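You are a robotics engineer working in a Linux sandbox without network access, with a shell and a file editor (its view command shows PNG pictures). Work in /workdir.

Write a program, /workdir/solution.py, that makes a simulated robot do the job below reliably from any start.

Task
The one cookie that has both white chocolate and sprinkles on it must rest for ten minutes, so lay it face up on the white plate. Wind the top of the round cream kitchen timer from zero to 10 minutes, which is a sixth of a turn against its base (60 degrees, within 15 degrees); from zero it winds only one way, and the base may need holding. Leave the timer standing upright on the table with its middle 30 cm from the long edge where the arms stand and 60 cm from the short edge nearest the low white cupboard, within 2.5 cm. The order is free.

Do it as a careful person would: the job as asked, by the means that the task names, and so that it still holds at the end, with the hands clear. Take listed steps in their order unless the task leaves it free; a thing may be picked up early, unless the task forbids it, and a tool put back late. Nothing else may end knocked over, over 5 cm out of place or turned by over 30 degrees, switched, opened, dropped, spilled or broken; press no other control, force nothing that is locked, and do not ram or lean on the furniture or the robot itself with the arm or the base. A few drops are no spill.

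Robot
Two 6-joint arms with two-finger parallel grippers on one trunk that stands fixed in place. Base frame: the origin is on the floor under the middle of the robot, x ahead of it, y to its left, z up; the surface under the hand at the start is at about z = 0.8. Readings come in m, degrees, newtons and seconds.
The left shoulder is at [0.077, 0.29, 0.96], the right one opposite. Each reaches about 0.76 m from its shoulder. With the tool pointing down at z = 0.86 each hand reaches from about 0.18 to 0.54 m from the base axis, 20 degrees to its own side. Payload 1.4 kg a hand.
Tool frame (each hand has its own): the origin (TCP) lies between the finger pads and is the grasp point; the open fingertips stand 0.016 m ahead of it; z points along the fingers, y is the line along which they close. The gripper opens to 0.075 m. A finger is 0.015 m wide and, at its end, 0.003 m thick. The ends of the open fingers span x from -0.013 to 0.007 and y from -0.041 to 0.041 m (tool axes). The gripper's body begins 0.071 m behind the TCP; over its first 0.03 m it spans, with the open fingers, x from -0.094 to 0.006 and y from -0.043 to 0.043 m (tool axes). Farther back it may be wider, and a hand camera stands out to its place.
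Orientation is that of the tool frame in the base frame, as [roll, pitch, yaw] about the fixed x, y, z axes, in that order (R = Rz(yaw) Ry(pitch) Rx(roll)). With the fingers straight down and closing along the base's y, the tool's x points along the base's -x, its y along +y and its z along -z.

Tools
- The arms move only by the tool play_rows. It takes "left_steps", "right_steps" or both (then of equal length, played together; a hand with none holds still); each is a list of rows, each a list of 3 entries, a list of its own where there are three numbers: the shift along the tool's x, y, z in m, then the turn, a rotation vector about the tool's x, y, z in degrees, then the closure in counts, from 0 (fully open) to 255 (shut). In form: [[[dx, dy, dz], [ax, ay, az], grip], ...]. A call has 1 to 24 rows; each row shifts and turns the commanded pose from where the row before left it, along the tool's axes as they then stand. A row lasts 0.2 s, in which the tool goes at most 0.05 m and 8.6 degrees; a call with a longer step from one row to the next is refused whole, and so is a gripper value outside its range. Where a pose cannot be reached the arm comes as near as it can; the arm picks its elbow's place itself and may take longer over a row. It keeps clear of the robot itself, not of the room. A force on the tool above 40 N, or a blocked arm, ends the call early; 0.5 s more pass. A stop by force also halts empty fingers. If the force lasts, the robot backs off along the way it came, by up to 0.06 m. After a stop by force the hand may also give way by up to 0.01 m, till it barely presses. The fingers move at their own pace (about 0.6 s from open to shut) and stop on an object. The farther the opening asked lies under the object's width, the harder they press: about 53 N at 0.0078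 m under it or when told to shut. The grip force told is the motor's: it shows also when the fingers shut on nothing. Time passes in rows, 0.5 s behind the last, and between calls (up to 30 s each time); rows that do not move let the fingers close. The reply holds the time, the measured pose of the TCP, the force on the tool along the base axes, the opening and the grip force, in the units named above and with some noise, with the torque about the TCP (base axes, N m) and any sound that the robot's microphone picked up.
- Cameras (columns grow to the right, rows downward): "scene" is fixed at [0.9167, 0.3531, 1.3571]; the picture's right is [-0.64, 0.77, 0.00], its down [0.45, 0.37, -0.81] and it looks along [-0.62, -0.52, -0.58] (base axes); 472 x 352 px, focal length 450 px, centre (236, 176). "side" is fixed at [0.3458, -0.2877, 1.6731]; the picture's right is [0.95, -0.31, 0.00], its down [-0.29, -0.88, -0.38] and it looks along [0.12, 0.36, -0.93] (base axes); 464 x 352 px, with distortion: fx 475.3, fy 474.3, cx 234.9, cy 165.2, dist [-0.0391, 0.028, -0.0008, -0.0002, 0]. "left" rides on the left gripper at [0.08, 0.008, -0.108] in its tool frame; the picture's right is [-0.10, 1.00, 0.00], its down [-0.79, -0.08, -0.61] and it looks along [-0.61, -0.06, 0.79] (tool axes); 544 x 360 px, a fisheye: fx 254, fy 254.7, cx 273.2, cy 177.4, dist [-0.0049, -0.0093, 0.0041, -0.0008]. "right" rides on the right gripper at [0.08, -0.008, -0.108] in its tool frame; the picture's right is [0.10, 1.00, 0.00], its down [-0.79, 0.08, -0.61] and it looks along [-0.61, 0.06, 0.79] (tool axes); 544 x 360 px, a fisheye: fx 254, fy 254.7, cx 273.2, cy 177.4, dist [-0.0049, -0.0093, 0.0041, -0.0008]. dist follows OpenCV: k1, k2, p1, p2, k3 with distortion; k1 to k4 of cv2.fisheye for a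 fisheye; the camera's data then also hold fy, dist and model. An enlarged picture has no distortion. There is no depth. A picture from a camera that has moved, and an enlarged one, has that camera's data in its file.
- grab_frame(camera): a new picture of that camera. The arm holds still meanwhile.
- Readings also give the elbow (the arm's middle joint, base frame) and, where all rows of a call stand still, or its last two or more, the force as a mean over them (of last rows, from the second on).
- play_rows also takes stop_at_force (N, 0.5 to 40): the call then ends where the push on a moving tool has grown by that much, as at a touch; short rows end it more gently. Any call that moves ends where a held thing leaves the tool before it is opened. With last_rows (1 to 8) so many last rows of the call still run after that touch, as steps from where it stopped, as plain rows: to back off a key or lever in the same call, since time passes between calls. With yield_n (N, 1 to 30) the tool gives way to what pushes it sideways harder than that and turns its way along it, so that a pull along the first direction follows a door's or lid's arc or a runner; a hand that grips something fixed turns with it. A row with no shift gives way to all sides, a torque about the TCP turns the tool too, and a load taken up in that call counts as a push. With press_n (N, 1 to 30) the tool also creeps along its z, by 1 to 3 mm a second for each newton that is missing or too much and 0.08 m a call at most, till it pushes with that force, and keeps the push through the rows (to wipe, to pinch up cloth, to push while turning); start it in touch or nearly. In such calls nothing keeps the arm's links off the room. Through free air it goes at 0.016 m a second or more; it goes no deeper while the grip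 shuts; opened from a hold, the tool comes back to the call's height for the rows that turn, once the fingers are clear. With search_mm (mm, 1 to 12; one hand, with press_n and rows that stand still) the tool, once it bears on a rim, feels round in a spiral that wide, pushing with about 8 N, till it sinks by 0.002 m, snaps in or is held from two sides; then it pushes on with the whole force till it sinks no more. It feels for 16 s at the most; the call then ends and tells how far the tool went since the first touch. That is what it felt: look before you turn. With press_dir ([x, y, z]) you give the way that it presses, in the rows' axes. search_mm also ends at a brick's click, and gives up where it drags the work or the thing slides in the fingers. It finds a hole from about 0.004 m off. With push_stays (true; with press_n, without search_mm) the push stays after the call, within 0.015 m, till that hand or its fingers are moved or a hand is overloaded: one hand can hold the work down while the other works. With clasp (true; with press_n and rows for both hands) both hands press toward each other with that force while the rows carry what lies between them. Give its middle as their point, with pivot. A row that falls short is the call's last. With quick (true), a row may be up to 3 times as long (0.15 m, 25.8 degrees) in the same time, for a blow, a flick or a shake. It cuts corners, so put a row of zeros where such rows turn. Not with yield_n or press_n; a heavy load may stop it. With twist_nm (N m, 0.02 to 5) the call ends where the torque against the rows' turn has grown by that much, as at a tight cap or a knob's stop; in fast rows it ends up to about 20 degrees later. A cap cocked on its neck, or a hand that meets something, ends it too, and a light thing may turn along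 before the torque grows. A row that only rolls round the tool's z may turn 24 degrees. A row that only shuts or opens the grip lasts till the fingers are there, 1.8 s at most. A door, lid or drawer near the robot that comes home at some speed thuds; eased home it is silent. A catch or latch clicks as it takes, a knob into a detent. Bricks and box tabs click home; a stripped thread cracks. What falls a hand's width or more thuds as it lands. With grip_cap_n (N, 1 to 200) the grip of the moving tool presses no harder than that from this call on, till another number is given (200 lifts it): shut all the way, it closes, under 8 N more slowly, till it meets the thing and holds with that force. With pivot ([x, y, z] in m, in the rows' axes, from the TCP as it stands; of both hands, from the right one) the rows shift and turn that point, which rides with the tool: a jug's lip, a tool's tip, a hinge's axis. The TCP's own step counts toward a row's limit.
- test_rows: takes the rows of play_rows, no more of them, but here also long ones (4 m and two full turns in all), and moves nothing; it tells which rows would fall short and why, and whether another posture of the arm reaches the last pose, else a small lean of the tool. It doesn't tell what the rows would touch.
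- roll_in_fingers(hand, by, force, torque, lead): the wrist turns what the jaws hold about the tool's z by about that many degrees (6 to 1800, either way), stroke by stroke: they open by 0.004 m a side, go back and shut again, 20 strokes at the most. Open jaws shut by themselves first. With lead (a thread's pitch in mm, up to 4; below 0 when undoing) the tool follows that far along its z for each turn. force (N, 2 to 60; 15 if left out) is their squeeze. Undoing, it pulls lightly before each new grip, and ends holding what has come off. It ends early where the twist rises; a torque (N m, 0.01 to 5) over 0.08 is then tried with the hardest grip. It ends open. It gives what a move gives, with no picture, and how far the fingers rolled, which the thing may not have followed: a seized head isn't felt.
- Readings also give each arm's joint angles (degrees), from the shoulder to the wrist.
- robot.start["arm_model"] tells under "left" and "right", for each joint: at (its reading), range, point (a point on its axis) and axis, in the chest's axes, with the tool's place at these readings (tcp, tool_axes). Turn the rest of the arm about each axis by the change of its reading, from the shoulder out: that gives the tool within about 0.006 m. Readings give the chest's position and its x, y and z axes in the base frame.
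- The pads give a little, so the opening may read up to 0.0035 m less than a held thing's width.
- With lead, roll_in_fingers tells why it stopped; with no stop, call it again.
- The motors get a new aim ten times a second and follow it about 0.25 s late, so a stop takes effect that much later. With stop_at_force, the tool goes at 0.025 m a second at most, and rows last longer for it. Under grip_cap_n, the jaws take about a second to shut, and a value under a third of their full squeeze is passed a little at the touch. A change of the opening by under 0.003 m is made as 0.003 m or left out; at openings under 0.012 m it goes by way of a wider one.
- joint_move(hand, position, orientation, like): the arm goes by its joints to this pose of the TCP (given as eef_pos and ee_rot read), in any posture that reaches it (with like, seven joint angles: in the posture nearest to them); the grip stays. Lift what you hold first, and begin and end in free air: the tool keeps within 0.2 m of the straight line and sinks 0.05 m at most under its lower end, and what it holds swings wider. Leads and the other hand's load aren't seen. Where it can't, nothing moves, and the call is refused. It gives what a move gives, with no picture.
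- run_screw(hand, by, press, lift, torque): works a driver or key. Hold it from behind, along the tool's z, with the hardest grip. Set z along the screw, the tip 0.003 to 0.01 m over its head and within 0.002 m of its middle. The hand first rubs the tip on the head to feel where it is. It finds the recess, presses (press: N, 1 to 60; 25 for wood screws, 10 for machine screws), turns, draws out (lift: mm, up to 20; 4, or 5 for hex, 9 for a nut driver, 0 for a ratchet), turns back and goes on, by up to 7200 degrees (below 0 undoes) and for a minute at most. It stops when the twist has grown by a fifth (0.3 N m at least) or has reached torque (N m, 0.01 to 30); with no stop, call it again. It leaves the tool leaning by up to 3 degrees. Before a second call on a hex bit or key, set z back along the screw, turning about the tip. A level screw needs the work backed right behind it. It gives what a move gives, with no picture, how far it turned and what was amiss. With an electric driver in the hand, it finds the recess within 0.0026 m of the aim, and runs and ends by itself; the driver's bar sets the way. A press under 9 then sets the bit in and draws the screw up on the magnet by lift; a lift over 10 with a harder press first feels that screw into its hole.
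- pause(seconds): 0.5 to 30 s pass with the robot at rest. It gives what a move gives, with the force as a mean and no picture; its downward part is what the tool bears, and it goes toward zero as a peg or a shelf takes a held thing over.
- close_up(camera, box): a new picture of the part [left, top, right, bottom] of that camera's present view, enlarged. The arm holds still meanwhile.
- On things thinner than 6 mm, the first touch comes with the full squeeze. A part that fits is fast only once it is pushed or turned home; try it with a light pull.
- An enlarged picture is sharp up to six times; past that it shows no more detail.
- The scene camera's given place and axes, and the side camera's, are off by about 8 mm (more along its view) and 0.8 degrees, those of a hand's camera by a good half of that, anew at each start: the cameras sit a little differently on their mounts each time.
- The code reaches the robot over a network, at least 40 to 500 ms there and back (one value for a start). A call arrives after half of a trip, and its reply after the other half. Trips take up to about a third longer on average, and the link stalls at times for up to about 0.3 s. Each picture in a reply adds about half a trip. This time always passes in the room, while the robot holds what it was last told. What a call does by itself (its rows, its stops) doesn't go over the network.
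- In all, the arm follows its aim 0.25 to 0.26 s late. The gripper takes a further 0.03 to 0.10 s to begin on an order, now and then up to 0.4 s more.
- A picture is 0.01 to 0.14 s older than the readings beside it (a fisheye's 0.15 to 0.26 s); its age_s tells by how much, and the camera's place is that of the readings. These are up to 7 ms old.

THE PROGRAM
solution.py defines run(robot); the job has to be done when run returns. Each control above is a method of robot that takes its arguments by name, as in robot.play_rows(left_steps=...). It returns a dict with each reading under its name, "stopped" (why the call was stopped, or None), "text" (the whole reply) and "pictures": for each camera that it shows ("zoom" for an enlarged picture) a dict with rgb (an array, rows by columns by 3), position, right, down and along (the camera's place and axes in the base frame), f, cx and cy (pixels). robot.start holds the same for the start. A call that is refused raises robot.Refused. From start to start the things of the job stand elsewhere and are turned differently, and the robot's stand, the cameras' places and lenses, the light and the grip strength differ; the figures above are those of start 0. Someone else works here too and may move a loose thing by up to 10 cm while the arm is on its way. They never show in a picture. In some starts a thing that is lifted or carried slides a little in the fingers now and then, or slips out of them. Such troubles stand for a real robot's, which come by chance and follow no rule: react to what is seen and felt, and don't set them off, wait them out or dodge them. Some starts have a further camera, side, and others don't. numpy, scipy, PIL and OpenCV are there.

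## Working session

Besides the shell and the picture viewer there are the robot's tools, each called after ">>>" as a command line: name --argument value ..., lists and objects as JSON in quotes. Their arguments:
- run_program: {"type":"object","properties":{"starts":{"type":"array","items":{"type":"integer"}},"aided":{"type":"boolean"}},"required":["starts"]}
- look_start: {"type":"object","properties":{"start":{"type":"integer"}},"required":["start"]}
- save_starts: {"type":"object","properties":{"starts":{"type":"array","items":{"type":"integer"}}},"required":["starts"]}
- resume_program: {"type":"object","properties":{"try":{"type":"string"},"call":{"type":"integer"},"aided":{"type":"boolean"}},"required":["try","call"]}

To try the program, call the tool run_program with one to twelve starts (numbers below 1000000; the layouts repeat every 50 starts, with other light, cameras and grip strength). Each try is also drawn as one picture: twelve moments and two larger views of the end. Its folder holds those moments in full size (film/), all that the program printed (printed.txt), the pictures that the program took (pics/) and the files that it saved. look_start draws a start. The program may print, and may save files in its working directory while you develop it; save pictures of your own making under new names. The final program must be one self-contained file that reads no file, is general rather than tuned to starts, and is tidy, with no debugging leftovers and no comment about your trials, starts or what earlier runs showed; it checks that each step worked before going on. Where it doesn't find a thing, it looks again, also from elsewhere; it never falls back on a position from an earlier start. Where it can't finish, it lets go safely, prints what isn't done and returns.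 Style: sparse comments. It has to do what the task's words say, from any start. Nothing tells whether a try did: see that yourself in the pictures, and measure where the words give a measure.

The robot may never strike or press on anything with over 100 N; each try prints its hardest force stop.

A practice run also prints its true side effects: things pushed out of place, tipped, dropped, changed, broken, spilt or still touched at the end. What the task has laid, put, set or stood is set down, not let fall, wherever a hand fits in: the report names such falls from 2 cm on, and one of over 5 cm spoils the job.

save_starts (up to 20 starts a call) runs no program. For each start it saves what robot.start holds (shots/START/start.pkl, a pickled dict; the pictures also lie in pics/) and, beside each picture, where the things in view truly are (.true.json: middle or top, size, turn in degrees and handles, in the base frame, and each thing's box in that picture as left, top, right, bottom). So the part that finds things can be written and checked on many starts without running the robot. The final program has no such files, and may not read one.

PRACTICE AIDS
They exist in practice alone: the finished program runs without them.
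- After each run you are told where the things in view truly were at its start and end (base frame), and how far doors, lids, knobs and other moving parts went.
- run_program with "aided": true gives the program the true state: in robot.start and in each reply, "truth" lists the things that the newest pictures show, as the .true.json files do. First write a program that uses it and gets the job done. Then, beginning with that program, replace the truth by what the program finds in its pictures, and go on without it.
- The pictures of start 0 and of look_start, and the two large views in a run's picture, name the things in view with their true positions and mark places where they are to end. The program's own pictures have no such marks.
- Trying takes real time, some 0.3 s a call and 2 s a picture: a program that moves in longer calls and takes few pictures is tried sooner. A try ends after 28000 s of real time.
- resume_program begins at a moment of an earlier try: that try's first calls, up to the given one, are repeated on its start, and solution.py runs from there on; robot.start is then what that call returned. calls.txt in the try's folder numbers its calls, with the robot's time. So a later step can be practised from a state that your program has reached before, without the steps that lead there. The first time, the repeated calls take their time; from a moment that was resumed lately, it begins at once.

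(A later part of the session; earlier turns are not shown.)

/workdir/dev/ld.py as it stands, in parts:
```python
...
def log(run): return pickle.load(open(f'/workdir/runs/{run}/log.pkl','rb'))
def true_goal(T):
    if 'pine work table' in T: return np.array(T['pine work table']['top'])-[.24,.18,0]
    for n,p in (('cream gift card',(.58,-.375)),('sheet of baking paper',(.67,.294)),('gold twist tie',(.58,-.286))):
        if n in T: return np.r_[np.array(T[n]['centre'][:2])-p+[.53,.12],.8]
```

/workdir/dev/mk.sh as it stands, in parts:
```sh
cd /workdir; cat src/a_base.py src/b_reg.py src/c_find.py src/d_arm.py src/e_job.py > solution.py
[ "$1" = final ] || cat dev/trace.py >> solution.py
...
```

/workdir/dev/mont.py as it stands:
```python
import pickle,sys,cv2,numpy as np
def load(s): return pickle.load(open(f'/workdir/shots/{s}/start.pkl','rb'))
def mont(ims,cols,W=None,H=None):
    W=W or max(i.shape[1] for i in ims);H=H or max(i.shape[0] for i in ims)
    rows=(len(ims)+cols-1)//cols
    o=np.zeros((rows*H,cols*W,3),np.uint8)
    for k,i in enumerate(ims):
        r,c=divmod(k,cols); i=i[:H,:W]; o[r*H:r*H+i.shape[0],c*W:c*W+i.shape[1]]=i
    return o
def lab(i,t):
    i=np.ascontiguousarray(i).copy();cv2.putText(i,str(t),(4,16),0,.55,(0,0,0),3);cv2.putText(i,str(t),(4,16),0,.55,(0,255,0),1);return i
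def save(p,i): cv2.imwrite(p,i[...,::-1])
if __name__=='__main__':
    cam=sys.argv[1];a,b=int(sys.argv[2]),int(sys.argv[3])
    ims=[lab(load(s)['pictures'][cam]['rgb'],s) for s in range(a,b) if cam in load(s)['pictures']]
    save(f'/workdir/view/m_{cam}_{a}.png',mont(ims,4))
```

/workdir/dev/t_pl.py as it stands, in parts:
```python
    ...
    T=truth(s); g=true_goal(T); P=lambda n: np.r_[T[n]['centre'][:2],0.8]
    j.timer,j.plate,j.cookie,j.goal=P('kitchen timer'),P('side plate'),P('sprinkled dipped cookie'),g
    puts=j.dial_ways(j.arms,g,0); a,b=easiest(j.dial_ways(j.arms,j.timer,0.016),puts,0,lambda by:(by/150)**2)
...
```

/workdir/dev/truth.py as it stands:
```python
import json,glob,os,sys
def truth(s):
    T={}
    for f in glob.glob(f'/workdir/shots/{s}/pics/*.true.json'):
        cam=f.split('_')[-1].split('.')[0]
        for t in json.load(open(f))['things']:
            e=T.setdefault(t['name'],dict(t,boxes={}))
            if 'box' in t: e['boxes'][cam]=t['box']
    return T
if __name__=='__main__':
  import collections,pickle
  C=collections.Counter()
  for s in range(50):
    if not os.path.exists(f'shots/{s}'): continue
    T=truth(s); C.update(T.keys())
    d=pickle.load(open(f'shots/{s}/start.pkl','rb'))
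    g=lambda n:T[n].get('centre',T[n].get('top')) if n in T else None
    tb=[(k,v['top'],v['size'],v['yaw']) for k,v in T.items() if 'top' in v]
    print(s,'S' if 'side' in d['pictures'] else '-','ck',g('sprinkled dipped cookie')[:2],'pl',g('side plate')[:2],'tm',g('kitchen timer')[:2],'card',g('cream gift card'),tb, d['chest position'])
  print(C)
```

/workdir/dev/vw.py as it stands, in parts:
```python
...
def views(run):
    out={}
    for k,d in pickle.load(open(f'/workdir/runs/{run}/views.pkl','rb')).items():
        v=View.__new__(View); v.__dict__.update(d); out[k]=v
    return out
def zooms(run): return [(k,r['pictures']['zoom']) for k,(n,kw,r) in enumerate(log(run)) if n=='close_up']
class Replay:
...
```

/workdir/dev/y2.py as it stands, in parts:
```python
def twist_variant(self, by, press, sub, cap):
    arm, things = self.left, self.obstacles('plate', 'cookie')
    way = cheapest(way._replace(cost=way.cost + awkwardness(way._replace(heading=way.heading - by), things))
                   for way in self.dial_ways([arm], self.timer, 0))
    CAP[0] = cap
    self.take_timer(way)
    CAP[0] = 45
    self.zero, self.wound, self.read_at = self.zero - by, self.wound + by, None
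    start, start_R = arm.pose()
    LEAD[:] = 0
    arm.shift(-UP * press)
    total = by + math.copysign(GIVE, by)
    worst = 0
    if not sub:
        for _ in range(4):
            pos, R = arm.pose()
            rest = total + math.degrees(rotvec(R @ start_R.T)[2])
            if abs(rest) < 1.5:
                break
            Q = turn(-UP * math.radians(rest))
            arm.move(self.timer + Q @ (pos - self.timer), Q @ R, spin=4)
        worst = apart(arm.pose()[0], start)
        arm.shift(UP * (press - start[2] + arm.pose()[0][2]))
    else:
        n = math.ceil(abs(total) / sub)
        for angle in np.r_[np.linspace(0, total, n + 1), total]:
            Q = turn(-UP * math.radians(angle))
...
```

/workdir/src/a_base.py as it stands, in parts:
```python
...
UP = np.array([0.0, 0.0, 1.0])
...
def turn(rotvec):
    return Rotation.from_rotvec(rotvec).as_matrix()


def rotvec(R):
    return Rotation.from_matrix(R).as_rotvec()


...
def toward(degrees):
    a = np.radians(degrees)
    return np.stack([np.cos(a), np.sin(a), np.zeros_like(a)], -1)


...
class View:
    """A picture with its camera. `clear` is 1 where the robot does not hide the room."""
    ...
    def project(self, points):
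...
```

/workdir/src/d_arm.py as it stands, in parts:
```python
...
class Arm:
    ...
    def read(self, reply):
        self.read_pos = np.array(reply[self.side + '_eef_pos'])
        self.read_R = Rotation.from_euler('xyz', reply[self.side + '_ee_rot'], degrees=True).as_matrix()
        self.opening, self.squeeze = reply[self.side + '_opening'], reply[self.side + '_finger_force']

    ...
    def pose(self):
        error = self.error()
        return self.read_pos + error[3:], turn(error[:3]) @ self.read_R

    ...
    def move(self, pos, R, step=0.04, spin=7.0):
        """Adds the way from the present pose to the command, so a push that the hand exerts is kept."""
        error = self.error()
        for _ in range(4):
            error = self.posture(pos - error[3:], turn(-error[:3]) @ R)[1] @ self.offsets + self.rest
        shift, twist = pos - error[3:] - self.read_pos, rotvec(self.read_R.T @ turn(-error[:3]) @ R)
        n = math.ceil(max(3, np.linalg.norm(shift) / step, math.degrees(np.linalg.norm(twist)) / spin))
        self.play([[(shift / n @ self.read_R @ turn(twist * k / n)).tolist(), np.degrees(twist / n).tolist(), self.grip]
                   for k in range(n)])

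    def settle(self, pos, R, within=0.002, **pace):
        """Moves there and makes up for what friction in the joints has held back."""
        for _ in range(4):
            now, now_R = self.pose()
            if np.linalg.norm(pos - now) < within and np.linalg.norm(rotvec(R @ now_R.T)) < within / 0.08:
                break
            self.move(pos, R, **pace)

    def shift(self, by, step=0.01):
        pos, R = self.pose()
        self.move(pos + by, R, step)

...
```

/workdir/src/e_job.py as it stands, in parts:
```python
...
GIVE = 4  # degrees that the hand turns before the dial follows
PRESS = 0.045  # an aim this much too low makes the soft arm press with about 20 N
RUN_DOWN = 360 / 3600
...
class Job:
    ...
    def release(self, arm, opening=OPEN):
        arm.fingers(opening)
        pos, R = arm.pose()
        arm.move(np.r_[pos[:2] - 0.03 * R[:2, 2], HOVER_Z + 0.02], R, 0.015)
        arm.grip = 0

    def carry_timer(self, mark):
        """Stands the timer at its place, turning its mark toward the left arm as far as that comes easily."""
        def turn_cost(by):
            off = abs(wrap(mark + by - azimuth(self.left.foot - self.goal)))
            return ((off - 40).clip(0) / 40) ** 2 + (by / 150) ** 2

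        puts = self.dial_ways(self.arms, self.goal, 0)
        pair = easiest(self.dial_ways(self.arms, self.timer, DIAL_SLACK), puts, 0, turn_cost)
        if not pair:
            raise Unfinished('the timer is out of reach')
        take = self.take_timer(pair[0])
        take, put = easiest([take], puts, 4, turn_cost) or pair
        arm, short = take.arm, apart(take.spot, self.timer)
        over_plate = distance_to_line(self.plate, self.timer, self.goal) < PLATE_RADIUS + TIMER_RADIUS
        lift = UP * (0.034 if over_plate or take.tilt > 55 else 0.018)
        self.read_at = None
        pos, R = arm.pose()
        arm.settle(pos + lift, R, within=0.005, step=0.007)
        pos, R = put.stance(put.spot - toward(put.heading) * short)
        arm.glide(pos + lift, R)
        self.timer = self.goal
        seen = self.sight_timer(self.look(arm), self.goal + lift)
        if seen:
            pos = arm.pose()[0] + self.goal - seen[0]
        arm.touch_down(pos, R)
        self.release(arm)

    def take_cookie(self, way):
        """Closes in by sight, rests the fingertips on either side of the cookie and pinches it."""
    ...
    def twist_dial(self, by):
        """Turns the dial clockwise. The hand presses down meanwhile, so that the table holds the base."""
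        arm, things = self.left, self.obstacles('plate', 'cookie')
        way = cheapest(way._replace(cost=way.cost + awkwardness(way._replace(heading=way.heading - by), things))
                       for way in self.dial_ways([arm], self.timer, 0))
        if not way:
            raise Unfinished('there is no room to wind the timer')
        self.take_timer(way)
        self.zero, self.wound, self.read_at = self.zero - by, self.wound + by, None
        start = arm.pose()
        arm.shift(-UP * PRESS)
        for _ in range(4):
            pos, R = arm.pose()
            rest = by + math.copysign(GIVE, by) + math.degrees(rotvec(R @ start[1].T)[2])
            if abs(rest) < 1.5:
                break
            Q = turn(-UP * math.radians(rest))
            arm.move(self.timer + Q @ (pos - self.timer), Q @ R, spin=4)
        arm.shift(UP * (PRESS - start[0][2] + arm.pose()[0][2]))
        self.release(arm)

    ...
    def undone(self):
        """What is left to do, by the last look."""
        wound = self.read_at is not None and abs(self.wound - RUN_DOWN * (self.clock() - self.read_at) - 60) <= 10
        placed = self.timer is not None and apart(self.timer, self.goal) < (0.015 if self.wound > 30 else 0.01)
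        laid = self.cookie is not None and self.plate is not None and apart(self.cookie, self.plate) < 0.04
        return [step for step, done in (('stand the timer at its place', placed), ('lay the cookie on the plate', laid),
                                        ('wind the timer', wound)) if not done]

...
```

```bash
cd /workdir && python - <<'EOF'
s=open('src/d_arm.py').read()
s=s.replace('''        """Adds the way from the present pose to the command, so a push that the hand exerts is kept."""''','''        """Adds the way from the present pose to the command, so a push is kept. Gives how far the hand fell short."""''')
s=s.replace('''                   for k in range(n)])

''','''                   for k in range(n)])
        now, now_R = self.pose()
        return np.r_[rotvec(R @ now_R.T), pos - now]

''')
open('src/d_arm.py','w').write(s)
s=open('src/e_job.py').read()
a=s.index("        start = arm.pose()\n        arm.shift(-UP * PRESS)"); b=s.index("        self.release(arm)\n\n    def wind")
s=s[:a]+'''        start, start_R = arm.pose()
        strain = arm.move(start - UP * PRESS, start_R, 0.01)
        sweep = by + math.copysign(GIVE, by)
        for angle in np.r_[np.linspace(0, sweep, math.ceil(abs(sweep) / 14) + 1), sweep]:
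            Q = turn(-UP * math.radians(angle))
            pos, R = self.timer + Q @ (start - self.timer), Q @ start_R
            strain += arm.move(np.r_[pos[:2], arm.pose()[0][2]], R, spin=4)
        now, now_R = arm.pose()
        arm.move(now - strain[3:], turn(-strain[:3]) @ now_R, 0.01, 3)
        arm.settle(pos, R, within=0.003)
'''+s[b:]
s=s.replace("PRESS = 0.045  # an aim this much too low makes the soft arm press with about 20 N","PRESS = 0.028  # an aim this much too low makes the soft arm press with about 12 N")
s=s.replace("(0.015 if self.wound > 30 else 0.01)","(0.012 if self.wound > 30 else 0.009)")
open('src/e_job.py','w').write(s)
EOF
grep -n "take_cookie\|sight_cookie\|touch_down\|lay_cookie" runs/045_start14/trace.txt | cut -c1-200; python - <<'EOF'
exec(open('/workdir/dev/vw.py').read())
import inspect
print(open('/workdir/dev/ld.py').read())
EOF
grep -h "truly" -r runs/045_start14/*.txt | head -3 | cut -c1-400; ls runs/045_start14
```

```text
24: 20  22.2     sight_cookie(V6, [427.7, 54.0, 800.0], 0.300) -> [425.7, 56.0, 800.0]
73: 52  97.8   touch_down(left, [580.1, 225.6, 852.3], R(h-48.9 t62.0 r-0.0))
100: 72 126.4     sight_cookie(V16, [425.7, 56.0, 800.0], 0.220) -> [425.7, 56.0, 800.0]
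103: 73 126.4 lay_cookie() !! Setback('the right arm was stopped: stopped in row 4 (right hand): the held thing left the tool; the commanded pose is now the measured one')
104: 73 126.4   take_cookie(W(right c0.3 [425.7, 56.0, 800.0] h34 t42)) -> [418.7, 59.0, 800.0]
115: 82 145.9     sight_cookie(V18, [425.7, 56.0, 800.0], 0.180) -> [427.7, 56.0, 800.0]
119: 85 150.1     sight_cookie(V19, [427.7, 56.0, 800.0], 0.100) -> [418.7, 59.0, 800.0]
120: 86 150.1     touch_down(right, [412.6, 54.9, 815.2], R(h34.2 t42.0 r0.0))
131: 96 163.8     sight_cookie(V20, [418.7, 59.0, 800.0], 0.100) -> [419.7, 58.0, 800.0]
165:121 193.9     sight_cookie(V21, [425.7, 56.0, 800.0], 0.220)
166:122 193.9     sight_cookie(V21, [507.7, 44.0, 800.0], 0.300) -> [502.7, 46.0, 800.0]
169:123 193.9 lay_cookie() !! Setback('the cookie is no longer where it was')
170:123 193.9   take_cookie(W(left c0.4 [502.7, 46.0, 800.0] h-30 t46)) !! Setback('the cookie is no longer where it was')
180:131 216.4     sight_cookie(V23, [502.7, 46.0, 800.0], 0.180) -> [505.7, 44.0, 800.0]
184:134 220.8     sight_cookie(V24, [505.7, 44.0, 800.0], 0.100) -> [515.7, 43.0, 800.0]
195:139 227.1     sight_cookie(V25, [502.7, 46.0, 800.0], 0.220) -> [502.7, 46.0, 800.0]
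198:140 227.1 lay_cookie() !! Setback('the cookie is no longer where it was')
199:140 227.1   take_cookie(W(right c1.0 [502.7, 46.0, 800.0] h-12 t46)) !! Setback('the cookie is no longer where it was')
211:150 248.3     sight_cookie(V27, [502.7, 46.0, 800.0], 0.180) -> [503.7, 44.0, 800.0]
216:154 253.9     sight_cookie(V28, [503.7, 44.0, 800.0], 0.100) -> [518.7, 45.0, 800.0]
227:159 260.3     sight_cookie(V29, [879.7, -138.0, 800.0], 0.300)
228:160 260.3     sight_cookie(V29, [507.7, 44.0, 800.0], 0.300) -> [502.7, 46.0, 800.0]
231:161 260.3 lay_cookie() !! Setback('the cookie is no longer where it was')
232:161 260.3   take_cookie(W(left c2.8 [502.7, 46.0, 800.0] h0 t46)) !! Setback('the cookie is no longer where it was')
242:169 282.6     sight_cookie(V31, [502.7, 46.0, 800.0], 0.180) -> [501.7, 45.0, 800.0]
246:172 286.8     sight_cookie(V32, [501.7, 45.0, 800.0], 0.100) -> [498.7, 44.0, 800.0]
247:173 286.8     touch_down(left, [490.9, 44.0, 814.7], R(h0.2 t46.0 r0.0))
256:181 297.5     sight_cookie(V33, [498.7, 44.0, 800.0], 0.100) -> [480.7, 56.0, 800.0]
267:186 303.8     sight_cookie(V34, [861.7, -136.0, 800.0], 0.300)
268:187 303.8     sight_cookie(V34, [507.7, 44.0, 800.0], 0.300) -> [502.7, 46.0, 800.0]
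271:188 303.8 lay_cookie() !! Setback('the cookie is no longer where it was')
272:188 303.8   take_cookie(W(left c3.4 [502.7, 46.0, 800.0] h-30 t46)) !! Setback('the cookie is no longer where it was')
282:196 324.2     sight_cookie(V36, [502.7, 46.0, 800.0], 0.180) -> [503.7, 44.0, 800.0]
286:199 328.6     sight_cookie(V37, [503.7, 44.0, 800.0], 0.100) -> [509.7, 32.0, 800.0]
297:204 334.8     sight_cookie(V38, [863.7, -138.0, 800.0], 0.300)
298:205 334.8     sight_cookie(V38, [507.7, 44.0, 800.0], 0.300) -> [502.7, 46.0, 800.0]
301:206 334.8 lay_cookie() !! Setback('the cookie is no longer where it was')
302:206 334.8   take_cookie(W(right c4.0 [502.7, 46.0, 800.0] h-12 t46)) !! Setback('the cookie is no longer where it was')
314:216 356.9     sight_cookie(V40, [502.7, 46.0, 800.0], 0.180) -> [503.7, 44.0, 800.0]
318:219 361.2     sight_cookie(V41, [503.7, 44.0, 800.0], 0.100) -> [520.7, 44.0, 800.0]
329:224 368.1     sight_cookie(V42, [861.7, -136.0, 800.0], 0.300)
330:225 368.1     sight_cookie(V42, [507.7, 44.0, 800.0], 0.300) -> [502.7, 46.0, 800.0]
333:226 368.1 lay_cookie()
334:226 368.1   take_cookie(W(left c5.6 [502.7, 46.0, 800.0] h0 t42)) -> [503.7, 44.0, 800.0]
344:234 391.9     sight_cookie(V44, [502.7, 46.0, 800.0], 0.180) -> [502.7, 44.0, 800.0]
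348:237 396.1     sight_cookie(V45, [502.7, 44.0, 800.0], 0.100) -> [503.7, 44.0, 800.0]
349:238 396.1     touch_down(left, [496.3, 44.0, 815.2], R(h0.2 t42.0 r-0.0))
358:246 406.9     sight_cookie(V46, [503.7, 44.0, 800.0], 0.100) -> [497.7, 44.0, 800.0]
388:273 438.1   touch_down(left, [603.1, 6.0, 820.2], R(h-28.4 t42.0 r0.0))
412:290 460.2     sight_cookie(V48, [609.6, 2.5, 805.0], 0.220) -> [611.6, 5.5, 805.0]
592:397 624.4     sight_cookie(V82, [611.6, 5.5, 805.0], 0.220) -> [611.6, 5.5, 805.0]
635:423 667.0   touch_down(left, [581.7, 219.6, 861.1], R(h-18.9 t34.0 r0.0))
656:437 686.9     sight_cookie(V92, [611.6, 5.5, 805.0], 0.220) -> [611.6, 5.5, 805.0]
683:451 708.5     sight_cookie(V96, [611.6, 5.5, 805.0], 0.220) -> [611.6, 5.5, 805.0]
import sys,pickle,json,glob,os
sys.path.insert(0,'/workdir/dev')
from mont import *
from truth import truth
import numpy as np
np.set_printoptions(suppress=True,linewidth=200,precision=4)
def log(run): return pickle.load(open(f'/workdir/runs/{run}/log.pkl','rb'))
def true_goal(T):
    if 'pine work table' in T: return np.array(T['pine work table']['top'])-[.24,.18,0]
    for n,p in (('cream gift card',(.58,-.375)),('sheet of baking paper',(.67,.294)),('gold twist tie',(.58,-.286))):
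        if n in T: return np.r_[np.array(T[n]['centre'][:2])-p+[.53,.12],.8]

calls.txt
film
film.png
log.pkl
pics
printed.txt
solution.py
trace.txt
views.pkl
```

```bash
cd /workdir && cat dev/mont.py; cat > dev/t_ck4.py <<'EOF'
exec(open('/workdir/dev/vw.py').read())
import re
run='045_start14'
L=log(run); V=views(run)
ims=[]
for line in open(f'runs/{run}/trace.txt'):
    m=re.match(r'\s*(\d+)\s+\S+\s+sight_cookie\(V(\d+), (\[.*?\]), (\S+)\)(?: -> (\[.*\]))?',line)
    if m and int(m[2]) in (18,19,20,23,24,28,32,33,37,41,45,46):
        k=int(m[1]); v=V[int(m[2])]; z=View(L[k][2]['pictures']['zoom'],v.camera); z.pos,z.R=v.pos,v.R@v.given_R.T@z.R
        im=z.rgb.copy(); g=np.array(eval(m[3]))/1000; r=np.array(eval(m[5]))/1000
        for c,col in ((g,(0,255,0)),(r,(255,0,0))):
            for h in (0.0,0.008):
                p=z.project(c+0.027*toward(np.arange(0,360,10.))+UP*h)
                for q in p: cv2.circle(im,tuple(int(a) for a in q),1,col,-1)
        im=cv2.resize(im,(400,int(400*im.shape[0]/im.shape[1]))); im=np.pad(im,((0,max(0,400-im.shape[0])),(0,0),(0,0)))[:400]
        cv2.putText(im,'V'+m[2],(5,20),0,0.6,(255,255,0),2); ims.append(im)
cv2.imwrite('view/ck.png',np.vstack([np.hstack(ims[i:i+4]) for i in range(0,12,4)])[...,::-1])
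EOF
python dev/t_ck4.py
```

```text
import pickle,sys,cv2,numpy as np
def load(s): return pickle.load(open(f'/workdir/shots/{s}/start.pkl','rb'))
def mont(ims,cols,W=None,H=None):
    W=W or max(i.shape[1] for i in ims);H=H or max(i.shape[0] for i in ims)
    rows=(len(ims)+cols-1)//cols
    o=np.zeros((rows*H,cols*W,3),np.uint8)
    for k,i in enumerate(ims):
        r,c=divmod(k,cols); i=i[:H,:W]; o[r*H:r*H+i.shape[0],c*W:c*W+i.shape[1]]=i
    return o
def lab(i,t):
    i=np.ascontiguousarray(i).copy();cv2.putText(i,str(t),(4,16),0,.55,(0,0,0),3);cv2.putText(i,str(t),(4,16),0,.55,(0,255,0),1);return i
def save(p,i): cv2.imwrite(p,i[...,::-1])
if __name__=='__main__':
    cam=sys.argv[1];a,b=int(sys.argv[2]),int(sys.argv[3])
    ims=[lab(load(s)['pictures'][cam]['rgb'],s) for s in range(a,b) if cam in load(s)['pictures']]
    save(f'/workdir/view/m_{cam}_{a}.png',mont(ims,4))
```

View /workdir/view/ck.png

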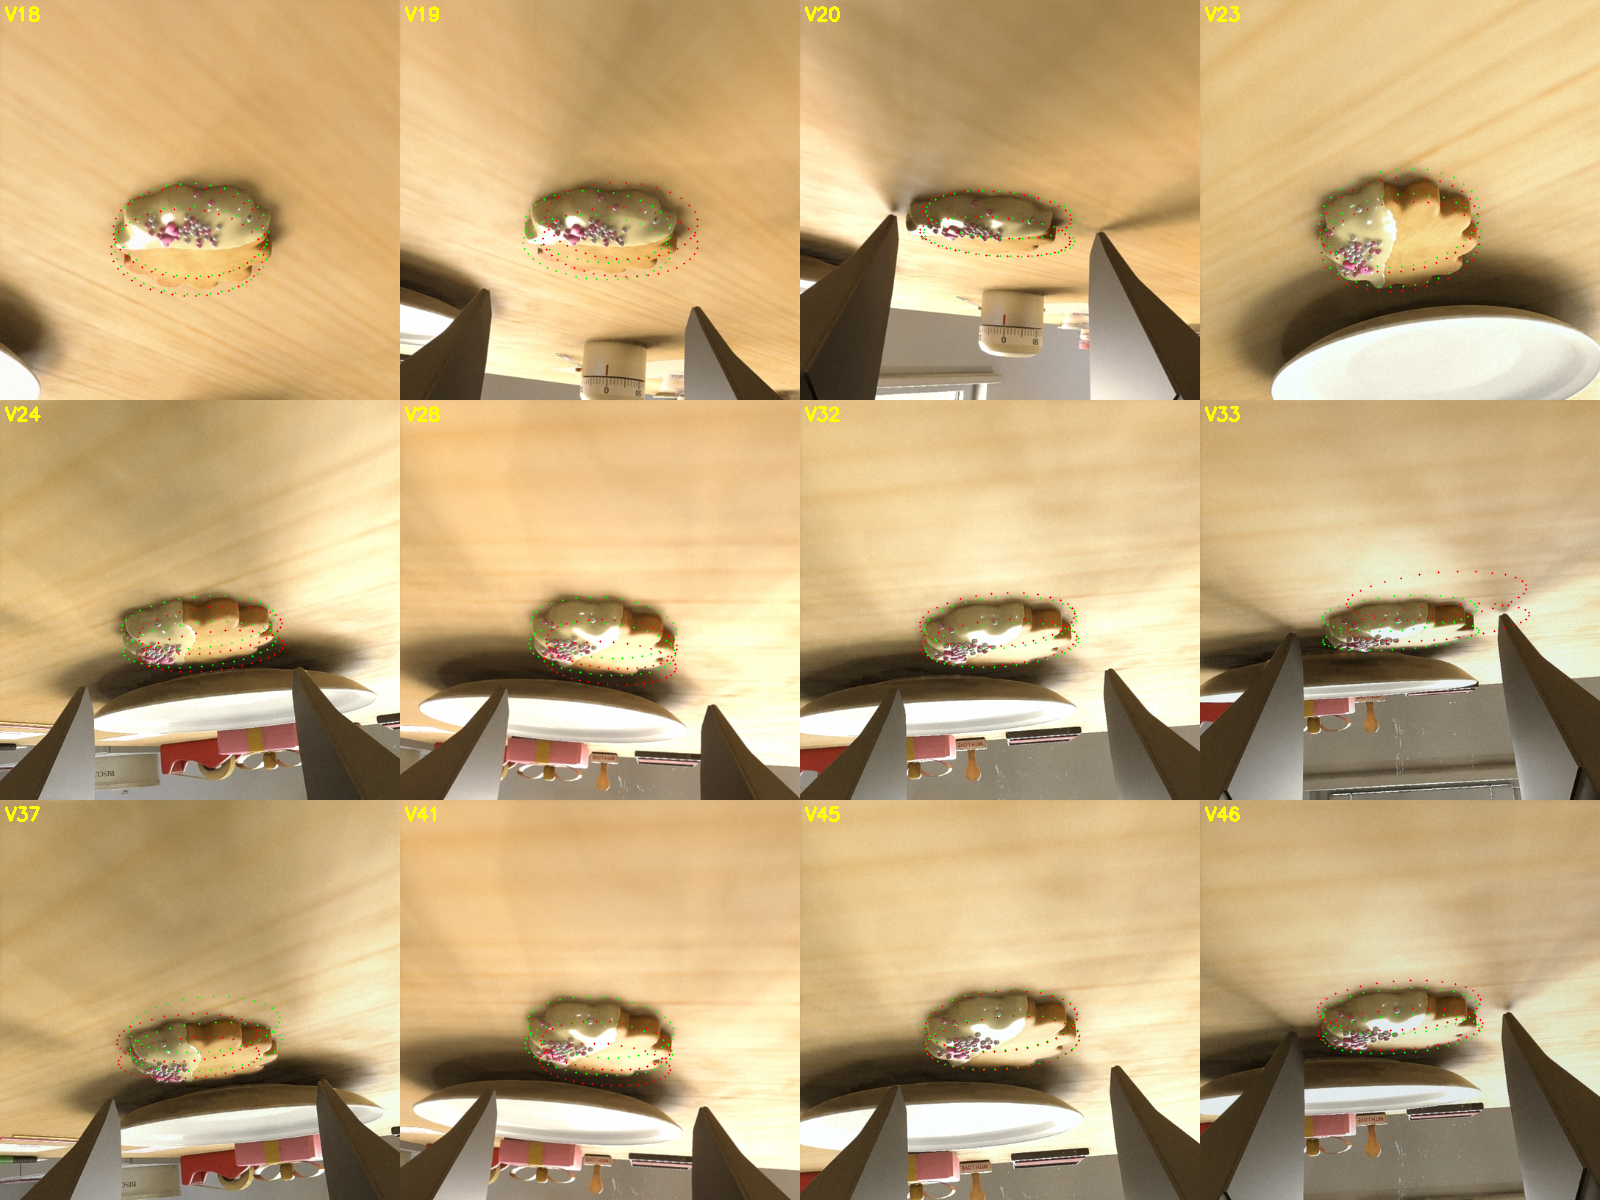

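```bash
cd /workdir && cat > dev/t_ck5.py <<'EOF'
import re,glob,sys,numpy as np
rows=[]
for f in sorted(sum((glob.glob(f'runs/{p}_*/trace.txt') for p in sys.argv[1:]),[])):
    cur=None
    for line in open(f):
        m=re.search(r'take_cookie\(W\((\w+) c\S+ (\[.*?\]) h(\S+) t(\d+)',line)
        if m: cur=[f.split('/')[1],m[1][0],int(m[4]),np.array(eval(m[2])),float(m[3]),[],'!!' in line]; rows.append(cur); continue
        if cur and 'find_things' in line: cur=None
        m=re.search(r'sight_cookie\(V\d+, \[.*?\], \S+\)(?: -> (\[.*\]))?',line)
        if m and cur:
            if m[1]:
                d=np.array(eval(m[1]))-cur[3]; a=np.radians(cur[4]); cur[5].append('%4.0f%4.0f'%(d[0]*np.cos(a)+d[1]*np.sin(a),-d[0]*np.sin(a)+d[1]*np.cos(a)))
            else: cur[5].append('    none')
for r in sorted(rows,key=lambda r:r[2]): print('%-12s'%r[0],r[1],r[2],' |'.join(r[5]),'FAIL' if r[6] else '')
EOF
python dev/t_ck5.py 042 043 044 045
```

```text
042_start6   r 18   -2   0 |  -1  -1 |  -1   1 
043_start19  r 18   -1  -4 |   1  -3 |   0  -4 
042_start4   r 22   -7   4 |  -9   5 |  -7   5 
042_start8   r 22    1   1 |  -0   1 |   0   2 
043_start10  r 22    2   1 |  -0   1 |  -0   1 
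043_start11  r 22   -2  -2 |   2  -1 |   2  -1 
043_start18  r 22   -1   1 |  -2   1 |  -0   1 
044_start18  r 22   -1   1 |   0  -1 |  -1  -1 
044_start21  r 22   -1   1 |  -0   1 |  -2   1 
042_start3   r 26   -5   1 |  -4   1 |  -4   2 
043_start17  r 26   -2   1 |  -3   1 |  -3   3 
043_start20  r 26    0   0 |   1  -1 |   2   1 
043_start15  r 30   -0   1 |   1   1 |   2   1 
043_start16  r 30   -7  -1 |  -8  -2 |  -6  -1 
044_start24  r 30   -1  -1 |   0  -1 |   3  -1 
042_start7   r 34    1   1 |   2   2 |   1   4 
043_start13  r 34   -1   1 |  -2   4 |  -0   5 
044_start22  r 38  -13   0 | -12  -0 | -10   1 
044_start23  r 38   -7  -1 |  -9  -0 |  -7   1 
044_start25  r 38    1   2 |   2   1 |  -2   2 
044_start26  r 38   -5  -3 |  -5  -4 |  -4  -3 
045_start28  r 38   -4  -1 |  -8   1 |  -6   2 
042_start5   r 42   -3  -0 |  -5  -2 |  -6  -2 
043_start12  r 42   -3   2 |  -3   2 |  -6   1 
043_start9   r 42   -3  -1 |  -6  -1 |  -9  -1 
045_start14  r 42    2  -1 |  -4   6 |  -4   5 
045_start14  l 42    0  -2 |   1  -2 |  -5  -2 
045_start14  l 46    4  -0 |  13   4 FAIL
045_start14  r 46    1  -2 |  16   2 FAIL
045_start14  l 46   -1  -1 |  -4  -2 | -22  10 FAIL
045_start14  l 46    2  -1 |  13  -9 FAIL
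045_start14  r 46    1  -2 |  18   2 FAIL
045_start22  r 46  -12   1 | -12   1 | -12   1 
045_start27  r 46   -6  -2 |  -5  -2 |  -9  -1 
```

```bash
cd /workdir && cat > dev/t_ck6.py <<'EOF'
exec(open('/workdir/dev/vw.py').read())
import re
ims=[]
for run in ('044_start22','045_start22','043_start16','042_start4','044_start23','045_start27'):
    L=log(run); V=views(run); T=truth(int(run.split('start')[1]))
    txt=open(f'runs/{run}/trace.txt').read()
    print(run,'true',T['sprinkled dipped cookie']['centre'],'goal',true_goal(T),re.search(r'goal (\[.*?\])',txt)[1],'timer',T['kitchen timer']['centre'],re.search(r'find_timer.*-> (.*)',txt)[1])
    n=0
    for line in txt.split('\n'):
        m=re.match(r'\s*(\d+)\s+\S+\s+sight_cookie\(V(\d+), (\[.*?\]), (\S+)\)(?: -> (\[.*\]))?',line)
        if m and m[5] and (m[4]=='0.180' or n==0) and n<2:
            n+=1; print('   ',line[10:])
            k=int(m[1]); v=V[int(m[2])]; z=View(L[k][2]['pictures']['zoom'],v.camera); z.pos,z.R=v.pos,v.R@v.given_R.T@z.R
            im=z.rgb.copy(); g=np.array(eval(m[3]))/1000; r=np.array(eval(m[5]))/1000
            for c,col in ((g,(0,255,0)),(r,(255,0,0))):
                for h in (0.004,):
                    p=z.project(c+0.027*toward(np.arange(0,360,10.))+UP*h)
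                    for q in p: cv2.circle(im,tuple(int(a) for a in q),2,col,-1)
            im=cv2.resize(im,(400,int(400*im.shape[0]/im.shape[1]))); im=np.pad(im,((0,max(0,400-im.shape[0])),(0,0),(0,0)))[:400]
            cv2.putText(im,run,(5,20),0,0.6,(255,255,0),2); ims.append(im)
cv2.imwrite('view/ck.png',mont(ims,4)[...,::-1])
EOF
python dev/t_ck6.py
```

```text
044_start22 true [0.476, -0.036, 0.804] goal [0.58 0.17 0.8 ] [574.5, 168.5, 800.0] timer [0.639, 0.018, 0.817] [636.3, 18.1, 800.0]
        sight_cookie(V6, [472.5, -35.5, 800.0], 0.300) -> [473.5, -34.5, 800.0]
        sight_cookie(V18, [474.5, -34.5, 800.0], 0.180) -> [462.5, -39.5, 800.0]
045_start22 true [0.476, -0.036, 0.804] goal [0.58 0.17 0.8 ] [574.6, 167.5, 800.0] timer [0.639, 0.018, 0.817] [635.9, 18.4, 800.0]
        sight_cookie(V6, [471.8, -35.1, 800.0], 0.300) -> [472.8, -34.1, 800.0]
        sight_cookie(V18, [473.8, -34.1, 800.0], 0.180) -> [462.8, -38.1, 800.0]
043_start16 true [0.403, -0.199, 0.804] goal [0.53 0.12 0.8 ] [528.0, 117.5, 800.0] timer [0.528, 0.02, 0.817] [526.3, 19.0, 800.0]
        sight_cookie(V6, [402.0, -200.5, 800.0], 0.300) -> [400.0, -198.5, 800.0]
        sight_cookie(V19, [400.0, -198.5, 800.0], 0.180) -> [394.0, -201.5, 800.0]
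042_start4 true [0.402, -0.034, 0.804] goal [0.53 0.17 0.8 ] [535.5, 171.5, 800.0] timer [0.663, 0.039, 0.817] [669.1, 41.2, 800.0]
        sight_cookie(V6, [407.5, -28.5, 800.0], 0.300) -> [408.5, -32.5, 800.0]
        sight_cookie(V23, [408.5, -32.5, 800.0], 0.180) -> [400.5, -32.5, 800.0]
044_start23 true [0.495, -0.137, 0.804] goal [0.53 0.17 0.8 ] [532.5, 170.0, 800.0] timer [0.493, 0.106, 0.817] [495.4, 106.7, 800.0]
        sight_cookie(V6, [492.5, -134.0, 800.0], 0.300) -> [498.5, -136.0, 800.0]
        sight_cookie(V18, [498.5, -136.0, 800.0], 0.180) -> [492.5, -139.0, 800.0]
045_start27 true [0.397, -0.145, 0.804] goal [0.58 0.12 0.8 ] [583.5, 117.5, 800.0] timer [0.605, -0.019, 0.817] [608.6, -18.9, 800.0]
        sight_cookie(V6, [399.5, -146.5, 800.0], 0.300) -> [398.5, -144.5, 800.0]
        sight_cookie(V50, [398.5, -144.5, 800.0], 0.180) -> [393.5, -148.5, 800.0]
```

View /workdir/view/ck.png

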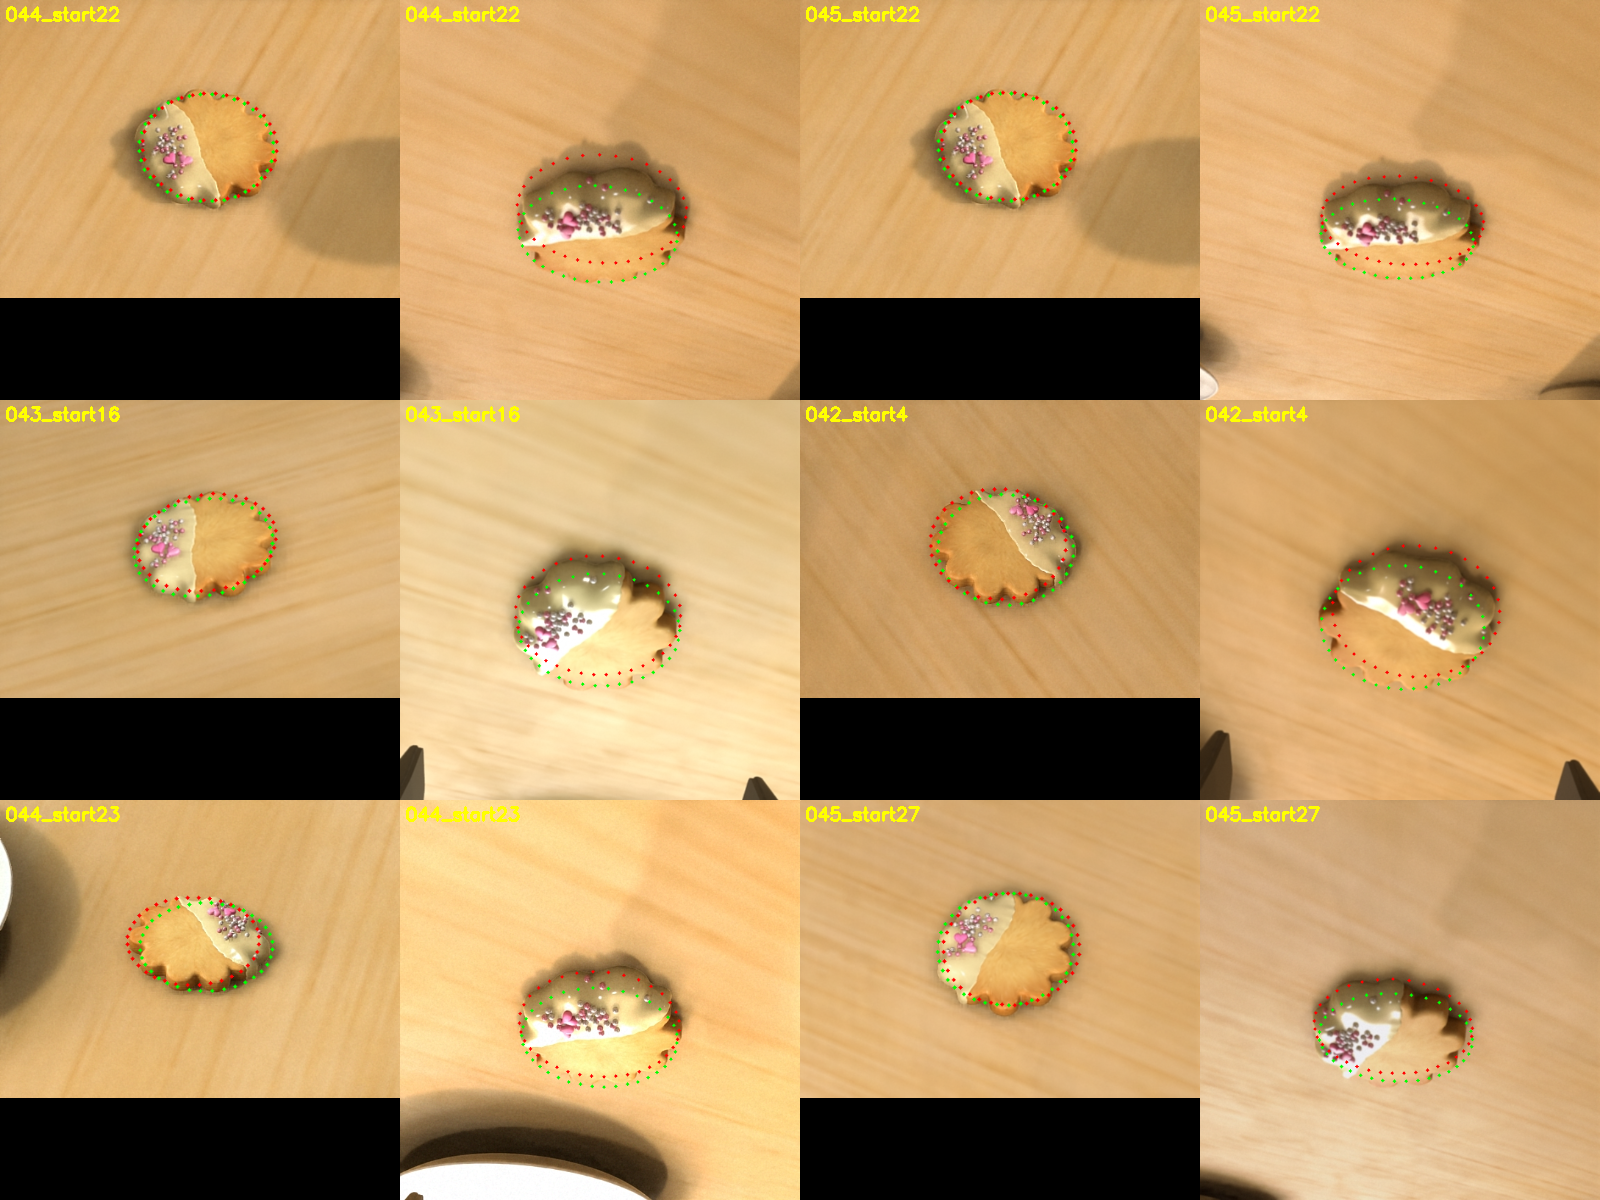

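```bash
cd /workdir && cat > dev/t_ck7.py <<'EOF'
import re,glob,sys,numpy as np
rows=[]
for f in sorted(sum((glob.glob(f'runs/{p}_*/trace.txt') for p in sys.argv[1:]),[])):
    cur=None
    for line in open(f):
        m=re.search(r'take_cookie\(W\((\w+) c\S+ (\[.*?\]) h(\S+) t(\d+)',line)
        if m: cur=[f.split('/')[1],m[1][0],int(m[4]),np.array(eval(m[2])),float(m[3]),[],'!!' in line]; rows.append(cur); continue
        if cur and ('find_things' in line or 'pinch' in line): cur=None
        m=re.search(r'look\(\w+\) -> V\d+ err (\[.*?\]) rest (\[.*?\]) n(\d+)',line)
        if m and cur:
            d=np.array(eval(m[1])); a=np.radians(cur[4]); cur[5].append('%4.0f%4.0f%4.0f n%s'%(d[0]*np.cos(a)+d[1]*np.sin(a),-d[0]*np.sin(a)+d[1]*np.cos(a),d[2],m[3]))
for r in sorted(rows,key=lambda r:r[2]): print('%-12s'%r[0],r[1],r[2],' |'.join(r[5]),'FAIL' if r[6] else '')
EOF
python dev/t_ck7.py 042 043 044 045; cat src/b_reg.py | sed -n 1,75p
```

```text
042_start6   r 18   -7 -11  -5 n4 |  -7 -12  -5 n5 |  -7 -12  -4 n6 
043_start19  r 18   -1   1   2 n4 |  -0   3   3 n5 |  -0   2   3 n6 
042_start4   r 22    1   3   3 n4 |  -0   3   2 n5 |   1   3   3 n6 
042_start8   r 22   -6  -2   1 n4 |  -6  -1   0 n5 |  -5  -1   0 n6 
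043_start10  r 22   -5  -5  -1 n4 |  -6  -4  -2 n5 |  -5  -5  -1 n6 
043_start11  r 22  -11 -13  -6 n4 |  -9 -12  -6 n5 |  -9 -12  -6 n6 
043_start18  r 22   -6  -0   0 n4 |  -6   0  -1 n5 |  -6  -1  -1 n6 
044_start18  r 22   -5  -0   0 n4 |  -5   0  -0 n5 |  -5  -1  -0 n6 
044_start21  r 22  -11 -14  -9 n4 | -11 -16  -9 n5 | -11 -16  -8 n6 
042_start3   r 26   -3  -2  -2 n4 |  -3  -2  -2 n5 |  -3  -3  -2 n6 
043_start17  r 26   -2  -1  -2 n4 |  -2  -1  -2 n5 |  -2  -2  -2 n6 
043_start20  r 26   -2   6   4 n4 |  -2   6   4 n5 |  -2   6   4 n6 
043_start15  r 30   -1  -1   2 n4 |  -2   1   1 n5 |  -1  -1   1 n6 
043_start16  r 30   -5  -7  -5 n4 |  -4  -6  -5 n5 |  -4  -5  -4 n6 
044_start24  r 30    5  10   8 n4 |   4  12   8 n5 |   4  11   8 n6 
042_start7   r 34   -4  -0   2 n4 |  -4  -0   2 n5 |  -4  -0   2 n6 
043_start13  r 34   -4  -6  -3 n4 |  -4  -6  -4 n5 |  -4  -7  -3 n6 
044_start22  r 38   -7  -9 -10 n4 |  -7  -9 -11 n5 |  -7  -8 -10 n6 
044_start23  r 38   -3  -3   0 n4 |  -2  -3   1 n5 |  -2  -2   1 n6 
044_start25  r 38   -6 -11  -9 n4 |  -5 -11  -9 n5 |  -5 -11  -8 n6 
044_start26  r 38   -4  -4  -6 n4 |  -4  -6  -5 n5 |  -4  -5  -5 n6 
045_start28  r 38   -1   6   4 n4 |  -2   7   5 n5 |  -2   7   6 n6 
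042_start5   r 42   -1  -1   6 n4 |  -1   0   7 n5 |  -1   1   7 n6 
043_start12  r 42   -6  -3  -1 n4 |  -6  -0  -3 n5 |  -6  -2  -2 n6 
043_start9   r 42    0  -2   4 n4 |   1  -3   4 n5 |   1  -2   4 n6 
045_start14  r 42   -1 -13  -9 n4 |  -0 -15 -10 n5 |  -0 -15 -10 n6 
045_start14  l 42   -7 -11  10 n12 |  -7 -12  11 n13 |  -7 -12  11 n14 
045_start14  l 46   -2  -9  14 n6 |  -2 -10  14 n7 FAIL
045_start14  r 46   10 -10  -9 n7 |   7  -9  -9 n8 FAIL
045_start14  l 46   -8 -10  10 n8 |  -8 -12  12 n9 |  -8 -11  12 n10 FAIL
045_start14  l 46   -2  -8  15 n11 |  -0  -9  20 n11 FAIL
045_start14  r 46   10 -10  -9 n9 |   8  -9  -8 n10 FAIL
045_start22  r 46   -6  -9 -13 n4 |  -6  -8 -13 n5 |  -6  -9 -13 n6 
045_start27  r 46   -3  -1   4 n4 |  -3  -0   5 n5 |  -2  -0   5 n6 


# The arms and cameras are read some degrees wrong, so pictures are tied together by the table's grain.

SHEET = grid(0.10, 0.92, -0.60, 0.60, CELL, TABLE_Z)


def grain(view):
    """The table top's fine pattern as seen from straight above, and a weight for each cell."""
    shade, seen = view.sample(SHEET, np.log(view.rgb[..., 1:].astype(np.float32).mean(-1) + 8))
    coarse = view.blurriness(SHEET)
    mask = (seen & (coarse < 0.006)).astype(np.float32)

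    def smooth(image, sigma):
        return blur(image * mask, sigma) / (blur(mask, sigma) + 1e-4)

    fine = smooth(shade, 0.9) - smooth(shade, 4)
    fine /= np.sqrt(smooth(fine ** 2, 5)) + 0.003
    return fine * mask, mask / (1 + (coarse / CELL) ** 2).astype(np.float32)


def match_patches(a, b, reach, stride=20):
    """Places that look alike in two grains: the points in a, those in b, and how firmly each pair holds."""
    half = np.array([14, 24])
    shared = np.ones(SHEET.shape[:2], bool)
    for _, weight in (a, b):
        shared &= cv2.blur((weight > 0).astype(np.float32), (49, 29)) > 0.8
    found = []
    for i, j in itertools.product(*(range(h + reach, n - h - reach, stride) for h, n in zip(half, shared.shape))):
        if not shared[i, j]:
            continue
        (i0, j0), (i1, j1) = (i, j) - half, (i, j) + half + 1
        score = cv2.matchTemplate(b[0][i0 - reach:i1 + reach, j0 - reach:j1 + reach], a[0][i0:i1, j0:j1],
                                  cv2.TM_CCOEFF_NORMED)
        u, v = np.unravel_index(score.argmax(), score.shape)
        if score[u, v] < 0.45 or min(u, v) == 0 or max(u, v) == 2 * reach:
            continue
        w = score[u - 1:u + 2, v - 1:v + 2].astype(float)
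        cross = (w[0, 2] + w[2, 0] - w[2, 2] - w[0, 0]) / 4
        curve = np.array([[2 * w[1, 1] - w[0, 1] - w[2, 1], cross], [cross, 2 * w[1, 1] - w[1, 0] - w[1, 2]]])
        if np.linalg.det(curve) > 1e-6:
            step = np.clip(np.linalg.solve(curve, [w[2, 1] - w[0, 1], w[1, 2] - w[1, 0]]) / 2, -1, 1)
            shift = np.r_[step + (u - reach, v - reach), 0] * CELL
            firmness = np.linalg.cholesky(curve / (1.05 - w[1, 1])).T * 3 / CELL
            found.append((SHEET[i, j], SHEET[i, j] + shift, firmness))
    return [np.array(column) for column in zip(*found)]


def rays_to(view, points):
    return (points - view.pos) @ view.R


def misfit(a, b, firmness):
    return np.einsum('nij,nj->ni', firmness, (a - b)[:, :2])


def tolerant(errors, scale):
    """Residuals whose squares sum to a Cauchy loss, so that false matches count for little."""
    size = (errors ** 2).sum(1) / scale ** 2 + 1e-12
    return (errors * np.sqrt(np.log1p(size) / size)[:, None]).ravel()


def register(view, pattern, error, reaches, spread):
    """The error of a view's pose that lays its grain on the pattern, and how many patches then agree."""
    agree = 0
    for reach in reaches:
        now = view.moved(error)
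        found = match_patches(grain(now), pattern, reach)
        if not found:
            break
        rays = rays_to(now, found[0])

        def errors(e):
            return misfit(view.moved(e).land(rays), *found[1:])
```

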